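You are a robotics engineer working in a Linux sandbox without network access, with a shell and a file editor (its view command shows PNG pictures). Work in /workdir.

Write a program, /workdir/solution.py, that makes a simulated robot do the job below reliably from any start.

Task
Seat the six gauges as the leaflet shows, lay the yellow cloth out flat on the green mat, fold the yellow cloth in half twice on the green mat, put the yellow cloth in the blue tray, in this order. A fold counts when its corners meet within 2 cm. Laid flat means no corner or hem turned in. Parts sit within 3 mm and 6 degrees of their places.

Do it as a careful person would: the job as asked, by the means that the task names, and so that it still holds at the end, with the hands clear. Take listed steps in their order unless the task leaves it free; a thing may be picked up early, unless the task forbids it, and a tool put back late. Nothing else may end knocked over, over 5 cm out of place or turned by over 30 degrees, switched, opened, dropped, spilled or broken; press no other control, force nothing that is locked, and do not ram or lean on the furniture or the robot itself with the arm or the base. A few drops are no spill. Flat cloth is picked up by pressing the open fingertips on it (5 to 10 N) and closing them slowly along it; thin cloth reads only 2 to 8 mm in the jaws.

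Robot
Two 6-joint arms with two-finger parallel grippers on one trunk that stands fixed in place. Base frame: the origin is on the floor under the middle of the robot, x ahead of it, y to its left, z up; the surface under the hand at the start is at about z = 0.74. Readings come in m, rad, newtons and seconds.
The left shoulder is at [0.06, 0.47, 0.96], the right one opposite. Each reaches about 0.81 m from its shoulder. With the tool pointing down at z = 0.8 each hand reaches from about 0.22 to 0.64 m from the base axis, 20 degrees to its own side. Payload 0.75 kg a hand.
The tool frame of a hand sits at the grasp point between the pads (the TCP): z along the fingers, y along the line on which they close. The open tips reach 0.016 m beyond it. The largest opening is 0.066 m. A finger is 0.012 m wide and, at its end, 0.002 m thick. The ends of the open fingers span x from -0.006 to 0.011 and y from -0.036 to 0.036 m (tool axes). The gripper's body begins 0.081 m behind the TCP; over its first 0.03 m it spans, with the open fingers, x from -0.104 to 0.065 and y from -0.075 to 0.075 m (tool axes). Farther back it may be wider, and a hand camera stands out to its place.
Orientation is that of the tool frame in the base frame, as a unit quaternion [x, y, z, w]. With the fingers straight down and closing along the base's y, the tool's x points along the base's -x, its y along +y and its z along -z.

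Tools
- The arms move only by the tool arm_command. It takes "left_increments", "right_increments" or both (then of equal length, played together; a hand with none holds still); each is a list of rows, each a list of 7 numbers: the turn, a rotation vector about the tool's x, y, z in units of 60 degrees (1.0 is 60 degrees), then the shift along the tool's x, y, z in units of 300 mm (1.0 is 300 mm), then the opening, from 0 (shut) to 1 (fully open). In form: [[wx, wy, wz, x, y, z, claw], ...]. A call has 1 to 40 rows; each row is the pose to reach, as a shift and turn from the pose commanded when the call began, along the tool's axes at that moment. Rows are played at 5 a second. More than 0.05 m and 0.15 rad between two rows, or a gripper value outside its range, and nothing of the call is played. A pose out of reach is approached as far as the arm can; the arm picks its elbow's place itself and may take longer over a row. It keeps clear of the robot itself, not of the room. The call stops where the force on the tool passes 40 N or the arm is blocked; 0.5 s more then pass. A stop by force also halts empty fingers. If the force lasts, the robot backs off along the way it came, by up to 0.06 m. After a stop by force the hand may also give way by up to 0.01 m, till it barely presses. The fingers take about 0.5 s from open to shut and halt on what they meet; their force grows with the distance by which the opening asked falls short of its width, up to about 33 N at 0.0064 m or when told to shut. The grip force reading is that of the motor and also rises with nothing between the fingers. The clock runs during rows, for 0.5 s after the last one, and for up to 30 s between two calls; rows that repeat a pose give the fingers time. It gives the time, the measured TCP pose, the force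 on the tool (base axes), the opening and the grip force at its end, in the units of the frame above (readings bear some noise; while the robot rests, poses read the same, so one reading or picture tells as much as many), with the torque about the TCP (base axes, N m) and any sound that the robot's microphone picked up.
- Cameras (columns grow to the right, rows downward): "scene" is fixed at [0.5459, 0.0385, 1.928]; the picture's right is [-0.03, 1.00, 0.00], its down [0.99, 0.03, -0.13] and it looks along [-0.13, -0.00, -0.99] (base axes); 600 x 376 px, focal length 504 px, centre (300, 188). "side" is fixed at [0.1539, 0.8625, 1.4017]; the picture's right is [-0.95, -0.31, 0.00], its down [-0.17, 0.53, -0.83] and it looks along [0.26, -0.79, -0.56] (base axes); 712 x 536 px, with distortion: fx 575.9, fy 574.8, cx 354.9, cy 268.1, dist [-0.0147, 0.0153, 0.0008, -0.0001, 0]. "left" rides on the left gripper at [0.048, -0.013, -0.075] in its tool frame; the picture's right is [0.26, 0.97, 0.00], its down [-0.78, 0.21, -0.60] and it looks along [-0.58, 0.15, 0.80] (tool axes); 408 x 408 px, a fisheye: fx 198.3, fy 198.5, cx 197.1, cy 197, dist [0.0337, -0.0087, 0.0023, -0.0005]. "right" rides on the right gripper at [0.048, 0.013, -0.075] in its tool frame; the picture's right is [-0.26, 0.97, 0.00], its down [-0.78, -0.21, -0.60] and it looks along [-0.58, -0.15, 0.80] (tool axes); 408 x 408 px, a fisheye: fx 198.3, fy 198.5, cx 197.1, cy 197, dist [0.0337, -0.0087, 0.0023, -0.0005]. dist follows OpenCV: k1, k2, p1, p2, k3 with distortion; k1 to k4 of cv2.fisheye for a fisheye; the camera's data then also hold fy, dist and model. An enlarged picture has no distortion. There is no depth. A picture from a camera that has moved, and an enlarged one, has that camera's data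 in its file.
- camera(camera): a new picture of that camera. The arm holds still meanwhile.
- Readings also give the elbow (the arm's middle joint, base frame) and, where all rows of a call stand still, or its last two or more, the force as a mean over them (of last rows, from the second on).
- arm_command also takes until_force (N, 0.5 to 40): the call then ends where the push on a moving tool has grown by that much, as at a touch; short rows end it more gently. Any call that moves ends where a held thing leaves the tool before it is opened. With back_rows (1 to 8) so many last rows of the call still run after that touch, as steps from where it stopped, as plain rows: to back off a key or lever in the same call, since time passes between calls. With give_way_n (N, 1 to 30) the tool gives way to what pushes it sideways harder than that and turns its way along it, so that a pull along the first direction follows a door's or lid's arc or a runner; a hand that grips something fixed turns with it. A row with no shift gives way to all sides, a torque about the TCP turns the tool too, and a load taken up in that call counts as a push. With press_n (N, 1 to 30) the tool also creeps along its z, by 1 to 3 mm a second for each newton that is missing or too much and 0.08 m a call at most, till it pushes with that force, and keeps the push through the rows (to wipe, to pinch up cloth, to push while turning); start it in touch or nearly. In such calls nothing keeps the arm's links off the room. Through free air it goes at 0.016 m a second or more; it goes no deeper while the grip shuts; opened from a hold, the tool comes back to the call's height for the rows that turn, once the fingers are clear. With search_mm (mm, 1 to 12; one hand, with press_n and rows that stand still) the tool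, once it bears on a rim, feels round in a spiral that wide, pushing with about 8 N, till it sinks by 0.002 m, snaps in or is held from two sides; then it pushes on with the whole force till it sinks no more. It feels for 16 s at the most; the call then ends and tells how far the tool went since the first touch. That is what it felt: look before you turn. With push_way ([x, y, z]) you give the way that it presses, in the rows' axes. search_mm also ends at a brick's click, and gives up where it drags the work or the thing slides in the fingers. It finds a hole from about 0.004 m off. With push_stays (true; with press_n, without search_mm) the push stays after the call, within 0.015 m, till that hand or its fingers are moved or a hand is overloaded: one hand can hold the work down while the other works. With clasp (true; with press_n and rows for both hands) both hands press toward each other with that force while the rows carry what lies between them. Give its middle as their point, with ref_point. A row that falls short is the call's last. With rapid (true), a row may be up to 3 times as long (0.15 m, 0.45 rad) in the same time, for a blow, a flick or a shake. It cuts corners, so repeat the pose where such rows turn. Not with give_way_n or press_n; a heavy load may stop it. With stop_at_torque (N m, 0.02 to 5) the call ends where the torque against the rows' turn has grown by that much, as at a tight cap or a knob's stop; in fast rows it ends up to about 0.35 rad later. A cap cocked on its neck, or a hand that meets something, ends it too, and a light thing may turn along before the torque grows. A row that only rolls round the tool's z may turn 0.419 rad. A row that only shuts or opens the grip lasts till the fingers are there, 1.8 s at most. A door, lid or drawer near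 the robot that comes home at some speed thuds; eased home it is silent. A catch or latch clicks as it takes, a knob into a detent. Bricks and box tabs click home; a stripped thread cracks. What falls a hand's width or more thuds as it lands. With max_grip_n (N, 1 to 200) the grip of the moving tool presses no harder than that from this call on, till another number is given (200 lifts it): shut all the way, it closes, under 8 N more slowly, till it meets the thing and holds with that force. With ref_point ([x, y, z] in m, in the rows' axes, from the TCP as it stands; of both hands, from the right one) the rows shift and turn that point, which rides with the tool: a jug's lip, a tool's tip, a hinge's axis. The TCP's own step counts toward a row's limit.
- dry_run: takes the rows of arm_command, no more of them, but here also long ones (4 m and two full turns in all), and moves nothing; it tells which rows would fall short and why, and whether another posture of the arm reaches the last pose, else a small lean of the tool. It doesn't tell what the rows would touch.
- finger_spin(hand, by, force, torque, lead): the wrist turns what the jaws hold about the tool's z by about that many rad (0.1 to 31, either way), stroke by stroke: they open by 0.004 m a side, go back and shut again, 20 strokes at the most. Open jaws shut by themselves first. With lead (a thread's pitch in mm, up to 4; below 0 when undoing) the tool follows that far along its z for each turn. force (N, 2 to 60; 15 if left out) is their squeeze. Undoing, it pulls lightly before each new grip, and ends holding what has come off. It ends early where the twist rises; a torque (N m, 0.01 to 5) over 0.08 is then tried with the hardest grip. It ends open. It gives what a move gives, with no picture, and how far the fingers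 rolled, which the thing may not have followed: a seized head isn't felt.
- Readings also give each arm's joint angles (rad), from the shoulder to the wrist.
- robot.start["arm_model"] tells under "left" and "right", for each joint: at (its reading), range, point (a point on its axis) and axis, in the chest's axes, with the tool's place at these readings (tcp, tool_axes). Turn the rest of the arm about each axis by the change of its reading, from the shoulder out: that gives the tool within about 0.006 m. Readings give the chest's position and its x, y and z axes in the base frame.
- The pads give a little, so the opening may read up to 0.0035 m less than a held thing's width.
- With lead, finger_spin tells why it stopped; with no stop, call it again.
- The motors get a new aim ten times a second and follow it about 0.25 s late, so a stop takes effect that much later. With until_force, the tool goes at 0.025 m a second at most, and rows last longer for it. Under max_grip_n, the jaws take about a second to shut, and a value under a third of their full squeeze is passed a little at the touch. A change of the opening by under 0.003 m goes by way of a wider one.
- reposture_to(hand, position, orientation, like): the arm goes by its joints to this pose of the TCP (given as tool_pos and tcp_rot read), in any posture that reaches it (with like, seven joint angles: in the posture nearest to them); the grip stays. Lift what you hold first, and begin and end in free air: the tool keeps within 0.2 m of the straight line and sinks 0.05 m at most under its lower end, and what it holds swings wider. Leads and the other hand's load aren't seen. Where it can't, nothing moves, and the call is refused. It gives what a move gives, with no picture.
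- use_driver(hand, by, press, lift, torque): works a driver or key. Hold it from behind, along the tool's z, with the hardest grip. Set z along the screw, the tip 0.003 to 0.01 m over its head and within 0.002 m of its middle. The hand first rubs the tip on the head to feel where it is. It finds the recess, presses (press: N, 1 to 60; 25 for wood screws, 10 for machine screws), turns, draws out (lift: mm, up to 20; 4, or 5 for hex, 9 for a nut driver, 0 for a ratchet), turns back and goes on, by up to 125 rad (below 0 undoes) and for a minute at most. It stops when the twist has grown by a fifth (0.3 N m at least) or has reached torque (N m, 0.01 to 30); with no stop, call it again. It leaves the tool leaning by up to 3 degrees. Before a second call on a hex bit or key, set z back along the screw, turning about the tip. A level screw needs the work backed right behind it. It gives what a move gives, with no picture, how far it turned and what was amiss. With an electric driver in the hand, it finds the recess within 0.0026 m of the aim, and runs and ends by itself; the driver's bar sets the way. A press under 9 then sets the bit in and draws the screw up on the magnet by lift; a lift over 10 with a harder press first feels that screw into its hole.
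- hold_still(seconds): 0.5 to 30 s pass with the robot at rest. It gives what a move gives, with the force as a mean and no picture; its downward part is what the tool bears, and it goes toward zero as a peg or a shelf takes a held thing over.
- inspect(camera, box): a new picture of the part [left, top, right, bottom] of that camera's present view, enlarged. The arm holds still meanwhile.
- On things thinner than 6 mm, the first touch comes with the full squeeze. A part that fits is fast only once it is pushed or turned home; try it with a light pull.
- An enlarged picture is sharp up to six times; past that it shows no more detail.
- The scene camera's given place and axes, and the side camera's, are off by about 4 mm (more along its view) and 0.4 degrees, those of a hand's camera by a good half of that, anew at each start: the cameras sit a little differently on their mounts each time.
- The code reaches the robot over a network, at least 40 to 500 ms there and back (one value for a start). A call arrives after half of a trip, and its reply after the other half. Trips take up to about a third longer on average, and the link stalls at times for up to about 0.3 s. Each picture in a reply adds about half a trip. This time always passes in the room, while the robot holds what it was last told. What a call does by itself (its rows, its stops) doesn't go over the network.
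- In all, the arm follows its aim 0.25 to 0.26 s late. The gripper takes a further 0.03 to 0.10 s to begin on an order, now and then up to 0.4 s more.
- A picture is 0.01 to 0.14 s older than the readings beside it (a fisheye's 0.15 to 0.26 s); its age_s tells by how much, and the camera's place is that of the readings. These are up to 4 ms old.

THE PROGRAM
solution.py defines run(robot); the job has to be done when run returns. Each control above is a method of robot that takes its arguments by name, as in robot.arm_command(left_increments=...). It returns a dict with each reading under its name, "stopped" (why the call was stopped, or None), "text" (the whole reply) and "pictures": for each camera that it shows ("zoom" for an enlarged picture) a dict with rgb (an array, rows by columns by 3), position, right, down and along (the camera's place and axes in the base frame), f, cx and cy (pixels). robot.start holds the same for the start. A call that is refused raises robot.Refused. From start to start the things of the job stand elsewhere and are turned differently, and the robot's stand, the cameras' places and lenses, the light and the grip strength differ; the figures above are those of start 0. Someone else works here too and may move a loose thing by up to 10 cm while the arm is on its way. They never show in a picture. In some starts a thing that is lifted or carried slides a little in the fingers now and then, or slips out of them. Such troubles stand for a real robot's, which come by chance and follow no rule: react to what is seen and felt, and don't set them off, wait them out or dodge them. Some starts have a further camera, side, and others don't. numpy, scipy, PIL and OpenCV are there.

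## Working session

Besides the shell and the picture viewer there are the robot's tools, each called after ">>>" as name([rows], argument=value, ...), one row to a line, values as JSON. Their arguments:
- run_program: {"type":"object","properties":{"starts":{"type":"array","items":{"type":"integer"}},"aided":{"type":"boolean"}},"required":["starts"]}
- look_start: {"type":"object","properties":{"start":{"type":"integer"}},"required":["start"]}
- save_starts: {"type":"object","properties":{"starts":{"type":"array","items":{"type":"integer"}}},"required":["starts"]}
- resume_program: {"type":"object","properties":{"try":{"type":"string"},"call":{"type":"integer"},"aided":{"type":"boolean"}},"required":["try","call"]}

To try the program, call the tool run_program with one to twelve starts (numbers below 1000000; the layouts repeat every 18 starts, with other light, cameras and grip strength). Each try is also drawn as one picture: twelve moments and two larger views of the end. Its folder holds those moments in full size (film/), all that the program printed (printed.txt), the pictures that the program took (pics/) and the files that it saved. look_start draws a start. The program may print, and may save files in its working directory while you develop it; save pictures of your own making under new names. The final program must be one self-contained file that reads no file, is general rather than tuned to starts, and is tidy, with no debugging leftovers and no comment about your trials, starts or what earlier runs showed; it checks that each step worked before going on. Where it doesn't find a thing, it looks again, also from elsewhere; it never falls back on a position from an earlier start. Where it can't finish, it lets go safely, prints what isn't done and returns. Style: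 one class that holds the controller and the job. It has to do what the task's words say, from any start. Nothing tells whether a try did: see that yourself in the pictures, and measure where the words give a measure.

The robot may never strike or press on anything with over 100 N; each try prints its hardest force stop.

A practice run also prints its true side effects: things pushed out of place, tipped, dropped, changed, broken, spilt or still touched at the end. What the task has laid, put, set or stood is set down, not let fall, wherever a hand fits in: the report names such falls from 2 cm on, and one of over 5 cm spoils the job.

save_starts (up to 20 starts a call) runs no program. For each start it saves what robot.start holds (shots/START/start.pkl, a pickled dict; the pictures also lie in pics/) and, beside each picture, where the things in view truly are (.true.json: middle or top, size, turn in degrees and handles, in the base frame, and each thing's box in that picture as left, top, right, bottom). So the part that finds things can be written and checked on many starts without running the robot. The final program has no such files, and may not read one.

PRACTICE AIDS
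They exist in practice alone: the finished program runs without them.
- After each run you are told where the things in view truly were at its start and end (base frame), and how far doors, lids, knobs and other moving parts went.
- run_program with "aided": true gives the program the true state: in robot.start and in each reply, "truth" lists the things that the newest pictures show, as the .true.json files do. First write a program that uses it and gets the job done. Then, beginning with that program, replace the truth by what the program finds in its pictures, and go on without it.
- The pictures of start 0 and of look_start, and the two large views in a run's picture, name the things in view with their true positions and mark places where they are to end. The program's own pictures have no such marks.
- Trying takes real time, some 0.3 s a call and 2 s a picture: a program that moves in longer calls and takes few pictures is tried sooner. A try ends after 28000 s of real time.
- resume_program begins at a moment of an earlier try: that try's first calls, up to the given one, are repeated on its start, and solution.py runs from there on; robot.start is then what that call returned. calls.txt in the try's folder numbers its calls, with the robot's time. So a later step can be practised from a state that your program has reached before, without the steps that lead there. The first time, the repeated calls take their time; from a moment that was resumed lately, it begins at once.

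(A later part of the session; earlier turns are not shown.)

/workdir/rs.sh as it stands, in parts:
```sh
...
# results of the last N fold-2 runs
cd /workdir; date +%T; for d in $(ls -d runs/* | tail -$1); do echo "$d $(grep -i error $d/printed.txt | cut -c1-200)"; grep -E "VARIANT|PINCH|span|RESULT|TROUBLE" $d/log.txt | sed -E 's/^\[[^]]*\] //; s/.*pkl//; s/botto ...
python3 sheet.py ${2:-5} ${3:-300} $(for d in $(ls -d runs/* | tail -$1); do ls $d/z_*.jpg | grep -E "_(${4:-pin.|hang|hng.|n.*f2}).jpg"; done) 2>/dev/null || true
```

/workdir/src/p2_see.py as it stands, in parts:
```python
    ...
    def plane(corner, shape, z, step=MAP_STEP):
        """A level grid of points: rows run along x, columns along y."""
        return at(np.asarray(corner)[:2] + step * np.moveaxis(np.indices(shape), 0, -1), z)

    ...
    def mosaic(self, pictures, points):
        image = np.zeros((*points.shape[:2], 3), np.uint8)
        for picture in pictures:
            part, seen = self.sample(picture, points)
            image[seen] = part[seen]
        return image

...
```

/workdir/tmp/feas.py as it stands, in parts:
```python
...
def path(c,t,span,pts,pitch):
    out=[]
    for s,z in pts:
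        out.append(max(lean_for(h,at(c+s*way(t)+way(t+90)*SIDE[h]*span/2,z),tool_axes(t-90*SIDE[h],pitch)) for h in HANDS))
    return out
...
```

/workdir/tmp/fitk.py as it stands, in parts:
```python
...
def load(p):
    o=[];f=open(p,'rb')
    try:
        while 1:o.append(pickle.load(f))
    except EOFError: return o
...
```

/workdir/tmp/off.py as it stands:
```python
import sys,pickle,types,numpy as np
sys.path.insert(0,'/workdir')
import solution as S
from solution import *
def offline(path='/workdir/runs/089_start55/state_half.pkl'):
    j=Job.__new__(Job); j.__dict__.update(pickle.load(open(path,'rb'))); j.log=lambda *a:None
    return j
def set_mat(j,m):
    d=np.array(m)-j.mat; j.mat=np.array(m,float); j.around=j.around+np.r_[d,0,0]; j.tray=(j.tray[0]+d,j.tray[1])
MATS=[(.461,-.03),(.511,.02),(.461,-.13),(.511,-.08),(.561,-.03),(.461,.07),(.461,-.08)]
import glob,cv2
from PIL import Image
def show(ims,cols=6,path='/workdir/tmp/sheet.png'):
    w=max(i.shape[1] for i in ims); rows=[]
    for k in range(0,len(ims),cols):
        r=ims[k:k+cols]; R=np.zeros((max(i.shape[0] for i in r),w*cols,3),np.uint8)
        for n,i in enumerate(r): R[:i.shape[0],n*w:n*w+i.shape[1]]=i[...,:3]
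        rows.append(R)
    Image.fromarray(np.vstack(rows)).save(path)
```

```bash
cd /workdir; python3 build.py; for r in 134_start83 134_start78 134_start74 028_start22 027_start25 048_start58; do echo == $r; grep -E "TROUBLE|STATE g" runs/$r/log.txt | head -8 | cut -c1-110 | tr '\n' ';'; ls runs/$r | grep gauges | tr '\n' ' '; echo; done; python3 - <<'EOF'
import pickle,glob
for r in ['134_start83','134_start78','028_start22','027_start25','048_start58']:
    f=sorted(glob.glob(f'/workdir/runs/{r}/d_*gauges.pkl'))
    if not f: continue
    d=pickle.load(open(f[-1],'rb')); print(r,d['mat'])
    for t in d['truth'] or []:
        if 'plug' in t['name'] and 'orange' in t['name'] or r[0]=='0' and 'plug' in t['name']: print('  ',{k:v for k,v in t.items() if k!='box'})
EOF
```

```text
== 134_start83
[c21 t22 w31] STATE g21;[c46 t61 w94] STATE g46;[c52 t73 w104] TROUBLE held stopped in row 8 (left hand): the held thing left the tool; the commanded pose is ;[c52 t73 w104] TROUBLE stopped in row 8 (left hand): the held thing left the tool; the commanded pose is now t;[c66 t87 w125] STATE g66;[c66 t87 w125] TROUBLE the orange plug gauge is not in view;[c80 t102 w147] STATE g80;[c80 t102 w147] TROUBLE the orange plug gauge is not in view;d_0020_gauges.pkl d_0060_gauges.pkl d_0074_gauges.pkl d_0088_gauges.pkl d_0102_gauges.pkl d_0116_gauges.pkl d_0130_gauges.pkl d_0144_gauges.pkl d_0158_gauges.pkl d_0171_gauges.pkl 
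== 134_start78
[c21 t27 w31] STATE g21;[c26 t37 w38] TROUBLE held stopped in row 8 (left hand): the held thing left the tool; the commanded pose is n;[c26 t37 w38] TROUBLE stopped in row 8 (left hand): the held thing left the tool; the commanded pose is now th;[c33 t43 w48] STATE g33;[c59 t95 w118] STATE g59;[c64 t105 w125] TROUBLE held stopped in row 8 (left hand): the held thing left the tool; the commanded pose is;[c64 t105 w125] TROUBLE stopped in row 8 (left hand): the held thing left the tool; the commanded pose is now ;[c77 t122 w148] STATE g77;d_0020_gauges.pkl d_0033_gauges.pkl d_0071_gauges.pkl d_0084_gauges.pkl d_0097_gauges.pkl d_0110_gauges.pkl d_0123_gauges.pkl d_0136_gauges.pkl d_0149_gauges.pkl d_0161_gauges.pkl 
== 134_start74
[c19 t22 w40] STATE g19;[c44 t60 w98] STATE g44;[c62 t90 w138] STATE g62;[c87 t129 w197] STATE g87;[c104 t157 w239] STATE g104;[c121 t186 w290] STATE g121;[c127 t198 w298] TROUBLE held stopped in row 9 (left hand): the held thing left the tool; the commanded pose i;[c127 t198 w298] TROUBLE stopped in row 9 (left hand): the held thing left the tool; the commanded pose is now;d_0018_gauges.pkl d_0132_gauges.pkl d_0153_gauges.pkl 
== 028_start22
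[c19 t29 w33] STATE g19;[c45 t77 w85] STATE g45;[c69 t121 w139] STATE g69;[c73 t130 w146] TROUBLE held the left wrist would have to flip;[c73 t130 w146] TROUBLE the left wrist would have to flip;[c89 t154 w170] STATE g89;[c89 t154 w170] TROUBLE the blue plug gauge is not in view;[c104 t175 w193] STATE g104;d_0018_gauges.pkl d_0083_gauges.pkl d_0098_gauges.pkl d_0113_gauges.pkl d_0128_gauges.pkl d_0143_gauges.pkl d_0158_gauges.pkl d_0173_gauges.pkl d_0188_gauges.pkl 
== 027_start25
[c21 t25 w30] STATE g21;[c38 t52 w56] STATE g38;[c56 t80 w82] STATE g56;[c73 t107 w109] STATE g73;[c110 t161 w166] TROUBLE a pose is out of reach;[c124 t179 w182] STATE g124;[c124 t179 w182] TROUBLE the black plug gauge is not in view;[c136 t196 w196] STATE g136;d_0020_gauges.pkl d_0118_gauges.pkl d_0130_gauges.pkl d_0142_gauges.pkl d_0154_gauges.pkl d_0166_gauges.pkl d_0178_gauges.pkl d_0190_gauges.pkl d_0202_gauges.pkl 
== 048_start58
[c21 t29 w54] STATE g21;[c38 t60 w108] STATE g38;[c55 t94 w162] STATE g55;[c72 t127 w206] STATE g72;[c76 t136 w211] TROUBLE held the left wrist would have to flip;[c76 t136 w212] TROUBLE the left wrist would have to flip;[c86 t150 w224] STATE g86;[c88 t154 w228] TROUBLE the black plug gauge is no longer where it stood;d_0020_gauges.pkl d_0084_gauges.pkl d_0094_gauges.pkl d_0104_gauges.pkl d_0114_gauges.pkl d_0124_gauges.pkl d_0134_gauges.pkl d_0144_gauges.pkl d_0154_gauges.pkl d_0161_gauges.pkl 
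134_start83 [ 0.45964401 -0.07782541]
   {'name': 'orange plug gauge', 'centre': [0.364, 0.19, 0.752], 'size': [0.024, 0.024, 0.076], 'yaw': 143.0, 'tilt': 90, 'foot_top_z': [0.736, 0.768]}
134_start78 [ 0.46430833 -0.0299537 ]
   {'name': 'orange plug gauge', 'centre': [0.342, 0.227, 0.752], 'size': [0.024, 0.024, 0.076], 'yaw': -56.0, 'tilt': 90, 'foot_top_z': [0.736, 0.768]}
028_start22 [ 0.56134339 -0.02675891]
027_start25 [ 0.51568105 -0.0832468 ]
048_start58 [ 0.56133386 -0.02746719]
   {'name': 'green plug gauge', 'centre': [0.666, 0.381, 0.792], 'size': [0.02, 0.02, 0.076], 'yaw': 128.0, 'tilt': 0, 'foot_top_z': [0.754, 0.83]}
   {'name': 'orange plug gauge', 'centre': [0.666, 0.333, 0.792], 'size': [0.024, 0.024, 0.076], 'yaw': -156.0, 'tilt': 0, 'foot_top_z': [0.754, 0.83]}
   {'name': 'blue plug gauge', 'centre': [0.666, 0.283, 0.792], 'size': [0.028, 0.028, 0.076], 'yaw': -87.0, 'tilt': 0, 'foot_top_z': [0.754, 0.83]}
   {'name': 'black plug gauge', 'centre': [0.458, 0.306, 0.756], 'size': [0.032, 0.032, 0.076], 'yaw': 109.0, 'tilt': 90, 'foot_top_z': [0.735, 0.778]}
```

```bash
cd /workdir; cat > tmp/ly0.py <<'EOF'
import sys; sys.path.insert(0,'/workdir/tmp')
from off import *
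CASES=[('134_start83',60),('134_start78',71),('028_start22',83),('027_start25',118),('048_start58',94),('134_start74',132),('134_start78',33)]
def load(r,n):
    j=offline('/workdir/runs/134_start83/state_g66.pkl'); d=pickle.load(open(f'/workdir/runs/{r}/d_{n:04d}_gauges.pkl','rb')); j.mat=d['mat']; return j,d
if __name__=='__main__':
    ims=[]
    for r,n in CASES[:6]:
        j,d=load(r,n); low=j.mat+[-0.25,0.1]
        ims.append(j.mosaic(d['pictures'],j.plane(low,(420,480),0.752,0.001)))
    show(ims,3)
EOF
python3 tmp/ly0.py; sed -n '50,72p;92,108p;122,145p;274,289p' src/p2_see.py
```

```text
    def take(self, camera, points=None):
        """A new picture; with points, an enlarged one that shows them. Its pose is the best one known."""
        if points is None:
            picture = self.frames[camera] = self.wrap_picture(self.robot.camera(camera=camera)["pictures"][camera], camera)
        else:
            frame = self.frames[camera]
            if camera in HANDS:
                frame = dict(frame, **self.camera_pose(camera, *self.pose(camera)))
            size = np.array(frame["rgb"].shape[1::-1])
            pixels = self.project(frame, np.reshape(points, (-1, 3)))
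            low = np.clip(pixels.min(0), 0, size - 24)
            picture = self.enlarge(camera, low, np.clip(pixels.max(0), low + 24, size))
        if camera in HANDS:
            picture["joints"] = self.picture_joints(camera, picture)
            picture.update(self.camera_pose(camera, *self.true_forward(camera, picture["joints"])[:2]))
        elif self.scene_pose:
            picture.update(self.scene_pose)
        self.trace_picture(camera, picture)  #dbg
        return picture

    def enlarge(self, camera, low, high):
        reply = self.robot.inspect(camera=camera, box=[*map(float, low), *map(float, high)])
        return self.wrap_picture(reply["pictures"]["zoom"], camera)
    def tints(rgb, sigma=0.8):
        """Redness, yellowness and lightness as logarithms, so that shade leaves the first two alone."""
        log = np.log(blur(rgb, sigma).astype(np.float32) + 6)
        return log[..., 0] - log[..., 1], log[..., 1] - log[..., 2], log[..., 1]

    def is_mat(self, rgb):
        red, yellow, light = self.tints(rgb)
        return (red < -0.2) & (yellow > 0.04) & (yellow < 0.5) & (light > 3.3)

    def is_wood(self, rgb):
        red, yellow, light = self.tints(rgb)
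        return (red > 0.07) & (red < 0.33) & (yellow > 0.14) & (yellow < 0.62) & (light > 4.3)

    def is_bench(self, rgb, margin):
        bare = cv2.morphologyEx((self.is_mat(rgb) | self.is_wood(rgb)).astype(np.uint8), cv2.MORPH_CLOSE, disc(margin + 1))
        return cv2.erode(cv2.morphologyEx(bare, cv2.MORPH_OPEN, disc(margin + 2)), disc(margin))

    def mosaic(self, pictures, points):
        image = np.zeros((*points.shape[:2], 3), np.uint8)
        for picture in pictures:
            part, seen = self.sample(picture, points)
            image[seen] = part[seen]
        return image

    def take_tiles(self, low, high):
        """Enlarged overhead pictures that cover a part of the bench at about the map's fineness."""
        frame = self.frames["scene"]
        full = np.array(frame["rgb"].shape[1::-1])
        size = full / min(6.0, (frame["place"][2] - TABLE_Z) / frame["f"][0] / MAP_STEP)
        shape = np.ceil((np.asarray(high) - low) / 0.02).astype(int) + 1
        pixels = self.project(frame, self.plane(low, shape, TABLE_Z, 0.02)).reshape(-1, 2)
        pixels = pixels[((pixels > 0) & (pixels < full)).all(1)]
        tiles = []
        while len(pixels) > 3:
            top = pixels[:, 1].min() - 2
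            corner = np.array([pixels[pixels[:, 1] < top + size[1] - 2, 0].min() - 2, top])
            corner = np.clip(corner, 0, full - size)
            tiles.append(dict(self.enlarge("scene", corner, corner + size), **self.scene_pose))
            pixels = pixels[~((pixels >= corner) & (pixels <= corner + size)).all(1)]
        return tiles

    def locate(self, hand, picture=None, rough=False):
        """A hand camera's picture with its measured pose; the measurement also calibrates the arm."""
        picture = picture or self.take(hand)
        place, axes, likeness, covariance = self.match_map(picture, rough)
        picture["located"] = bool(likeness > (0.5 if rough else 0.3))
        self.log("locate", hand, round(likeness, 2), (place - picture["place"]) * 1e3, np.degrees(turn_of(axes.T @ picture["axes"])))  #dbg
        if picture["located"]:
            picture.update(place=place, axes=axes)
            tool = self.tool_pose(hand, picture)
            carry = np.kron(np.eye(2), axes.T)
            carry[:3, 3:] = np.cross(axes, tool[0] - place).T
            noise = carry @ covariance @ carry.T + np.diag(np.repeat([0.0006, 0.002], 3) ** 2)
            for _ in range(1 + rough):
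                self.learn_pose(hand, picture["joints"], *tool, noise * (1 + rough))
        return picture
```

View /workdir/tmp/sheet.png

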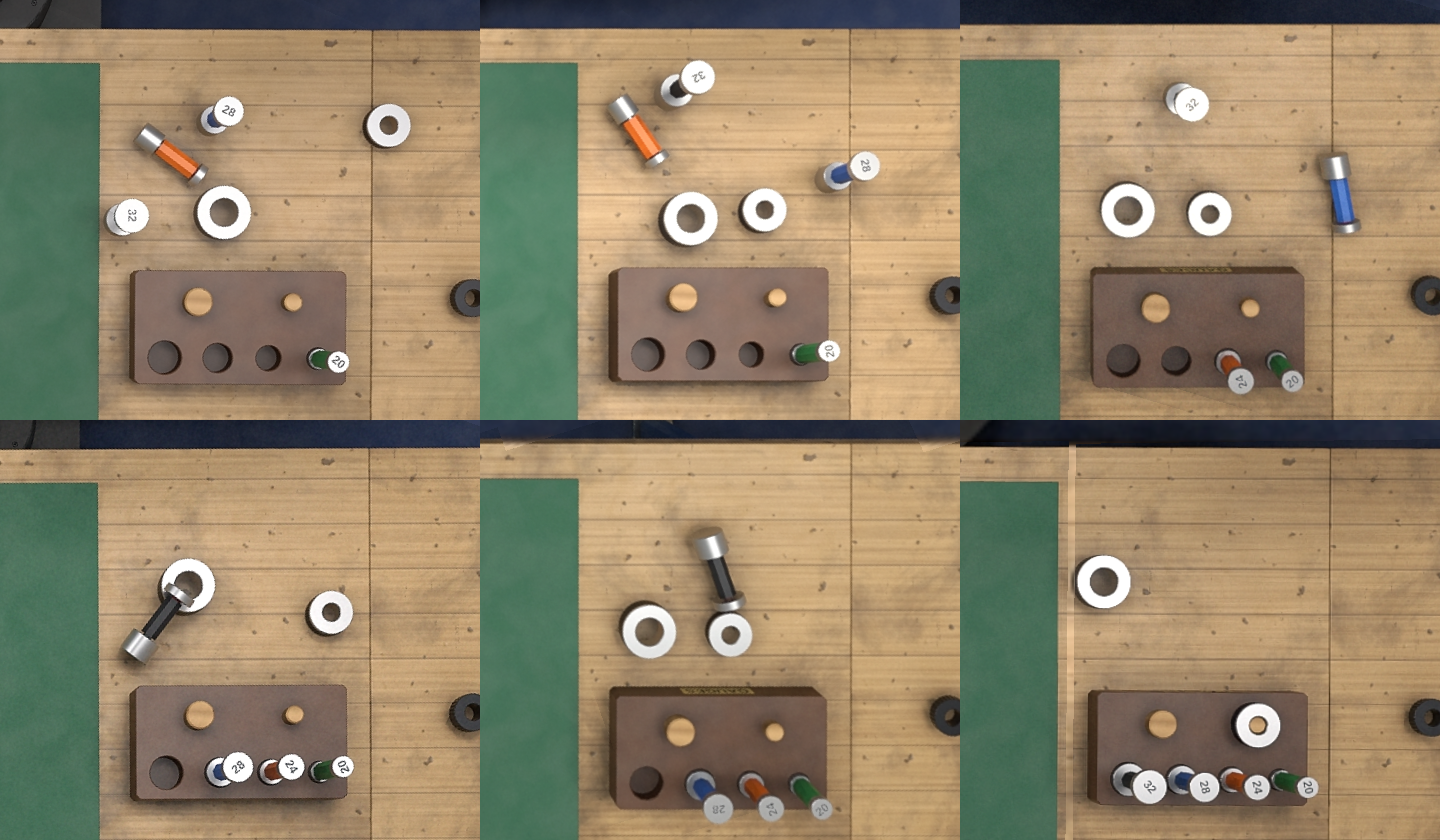

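```bash
cd /workdir; for s in 73 74 76 78 82 80; do echo "== $s"; grep -E "FLAT\?|  TRUE|DRAW IN|SPREAD|FETCH|FOLD1|TROUBLE the (l|r)" runs/134_start$s/log.txt | sed -E 's/\[c[0-9]+ t[0-9]+ w[0-9]+\] //; s/TRUE ([0-9.]+) ([0-9.]+) gaps.*/T\1/; s/FLAT\? ([0-9.]{1,5})[0-9]* /\1/; s/SPREAD.*to /S/; s/DRAW IN/D/; s/FETCH.*/F/; s/TROUBLE.*/!/; s/([0-9]+)\.[0-9]*([] ])/\1\2/g' | awk '/^T/{t=$0;next} /^0.[0-8]/{printf "%s ", substr($0,1,4);next} /^0/{printf "\n  %s %s ",t,$0;next} {printf "%s ",substr($0,1,6)}' | head -14; echo; done
```

```text
== 73
0.14 F 0.31 S0.14 0.20 S0.14 0.39 S0.14 0.56 S0.14 0.59 S0.14 0.65 S0.14 0.64 S0.14 0.73 S0.14 0.81 S0.14 0.81 D 
   0.971[291 293 298 299] [ 8 12 5 6] S0.14 
   0.923[297 281 296 281] [ 8 13 5 23] D 
   0.958[290 283 301 298] [2 3 4 8] FOLD1 
== 74
0.19 F 0.33 S0.125 ! 0.30 S0.08 ! 0.38 S0.08 0.33 S0.125 ! 0.34 F 0.28 S0.11 0.37 S0.125 0.43 S0.11 0.46 S0.11 0.34 S0.125 0.34 S0.08 0.40 S0.095 0.45 S0.11 0.68 D 
   0.938[293 289 289 295] [ 4 13 2 20] S0.11 0.77 S0.11 0.82 D 
   0.958[295 289 297 297] [ 4 15 3 14] S0.11 0.80 D 
   0.940[297 284 295 290] [12 4 15 4] S0.11 0.79 S0.11 0.80 D 
   0.925[290 288 297 284] [12 6 16 5] S0.095 0.75 D 
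   0.902[294 263 295 301] [ 4 25 8 17] S0.11 0.76 D 
   0.930[287 283 300 291] [ 9 4 19 5 ] FOLD1 
== 76
! 0.14 F 0.22 F 0.25 S0.11 ! 0.27 F 0.31 S0.11 0.39 S0.11 ! 0.31 S0.065 0.32 S0.11 ! 0.30 F 0.37 S0.095 0.46 S0.095 0.75 S0.11 0.79 D 0.85 S0.11 
   0.912[295 274 290 297] [10 18 8 19] D 0.89 S0.11 0.78 D 
   0.935[297 284 293 284] [ 4 5 11 7] S0.11 0.82 D 0.89 S0.08 0.88 S0.11 0.78 D 
   0.910[295 273 298 278] [ 3 9 14 3] S0.11 0.73 D 
== 78
0.17 F 0.28 S0.14 0.60 D 
   0.950[289 282 292 302] [0 5 6 5] S0.14 0.82 D 
   0.925[281 276 300 293] [3 0 5 6] S0.14 0.79 D 
   0.957[292 277 298 303] [ 3 1 12 4] FOLD1 0.38 S0.14 0.51 D 
   0.931[291 265 300 298] [3 1 5 5] S0.14 0.83 D 
   0.943[286 289 299 288] [1 6 5 4] S0.14 0.79 D 
   0.950[289 273 301 301] [ 2 0 10 4] S0.14 0.82 D 
   0.959[292 291 297 293] [5 7 7 4] FOLD1 0.48 S0.14 0.50 S0.14 0.48 D 
   0.955[293 284 295 299] [ 3 2 12 7] S0.14 0.83 D 
   0.955[290 295 299 285] [ 0 11 4 4 ] FOLD1 0.21 F 
== 82
0.19 F 0.28 S0.11 ! 0.29 S0.11 0.36 F 0.27 S0.11 ! 0.38 S0.11 0.74 D 0.85 S0.11 0.80 D 
   0.902[299 268 283 289] [9 1 7 4] S0.11 0.80 D 0.89 S0.11 0.81 D 0.89 S0.11 0.80 D 
   0.958[293 300 301 287] [ 5 24 7 4] S0.11 0.82 D 
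   0.918[302 270 294 280] [ 6 4 10 3] S0.11 0.78 D 
   0.901[299 282 298 261 ] [7 7 6 4 ] S0.11 0.82 D 0.85 S0.11 0.78 D 
   0.920[299 282 297 270] [9 9 3 3] S0.11 0.82 D 0.83 S0.11 0.79 D 
   0.927[298 282 299 276] [9 7 6 9] FOLD1 0.49 S0.11 
== 80
0.18 F 0.39 S0.125 0.40 S0.14 0.81 S0.14 0.81 D 0.82 S0.14 0.83 D 
   0.958[289 291 302 287] [ 2 5 4 13] S0.14 0.82 D 
   0.962[289 291 300 294] [ 7 5 11 3] FOLD1 
```

```bash
cd /workdir; cat > tmp/fl2.py <<'EOF'
import sys; sys.path.insert(0,'/workdir/tmp')
from off import *
ims=[]
for s in sys.argv[2:]:
    k=0
    for f in sorted(glob.glob(f'/workdir/runs/{sys.argv[1]}_start{s}/d_*_cloth.pkl')):
        d=pickle.load(open(f,'rb')); c=d['cloth']
        if c['area']/.09>0.88 and k<5:
            k+=1; im=cv2.resize(c['image'],None,fx=.75,fy=.75,interpolation=cv2.INTER_AREA).copy(); cv2.putText(im,f"{s} c{f[-14:-10]} {c['area']/.09:.3f} {d['truth']['lies_open'] if d['truth'] else ''}",(3,12),0,.42,(255,255,255)); ims.append(im)
show(ims,5)
EOF
python3 tmp/fl2.py 134 82 74 78
```

```text
(no output)
```

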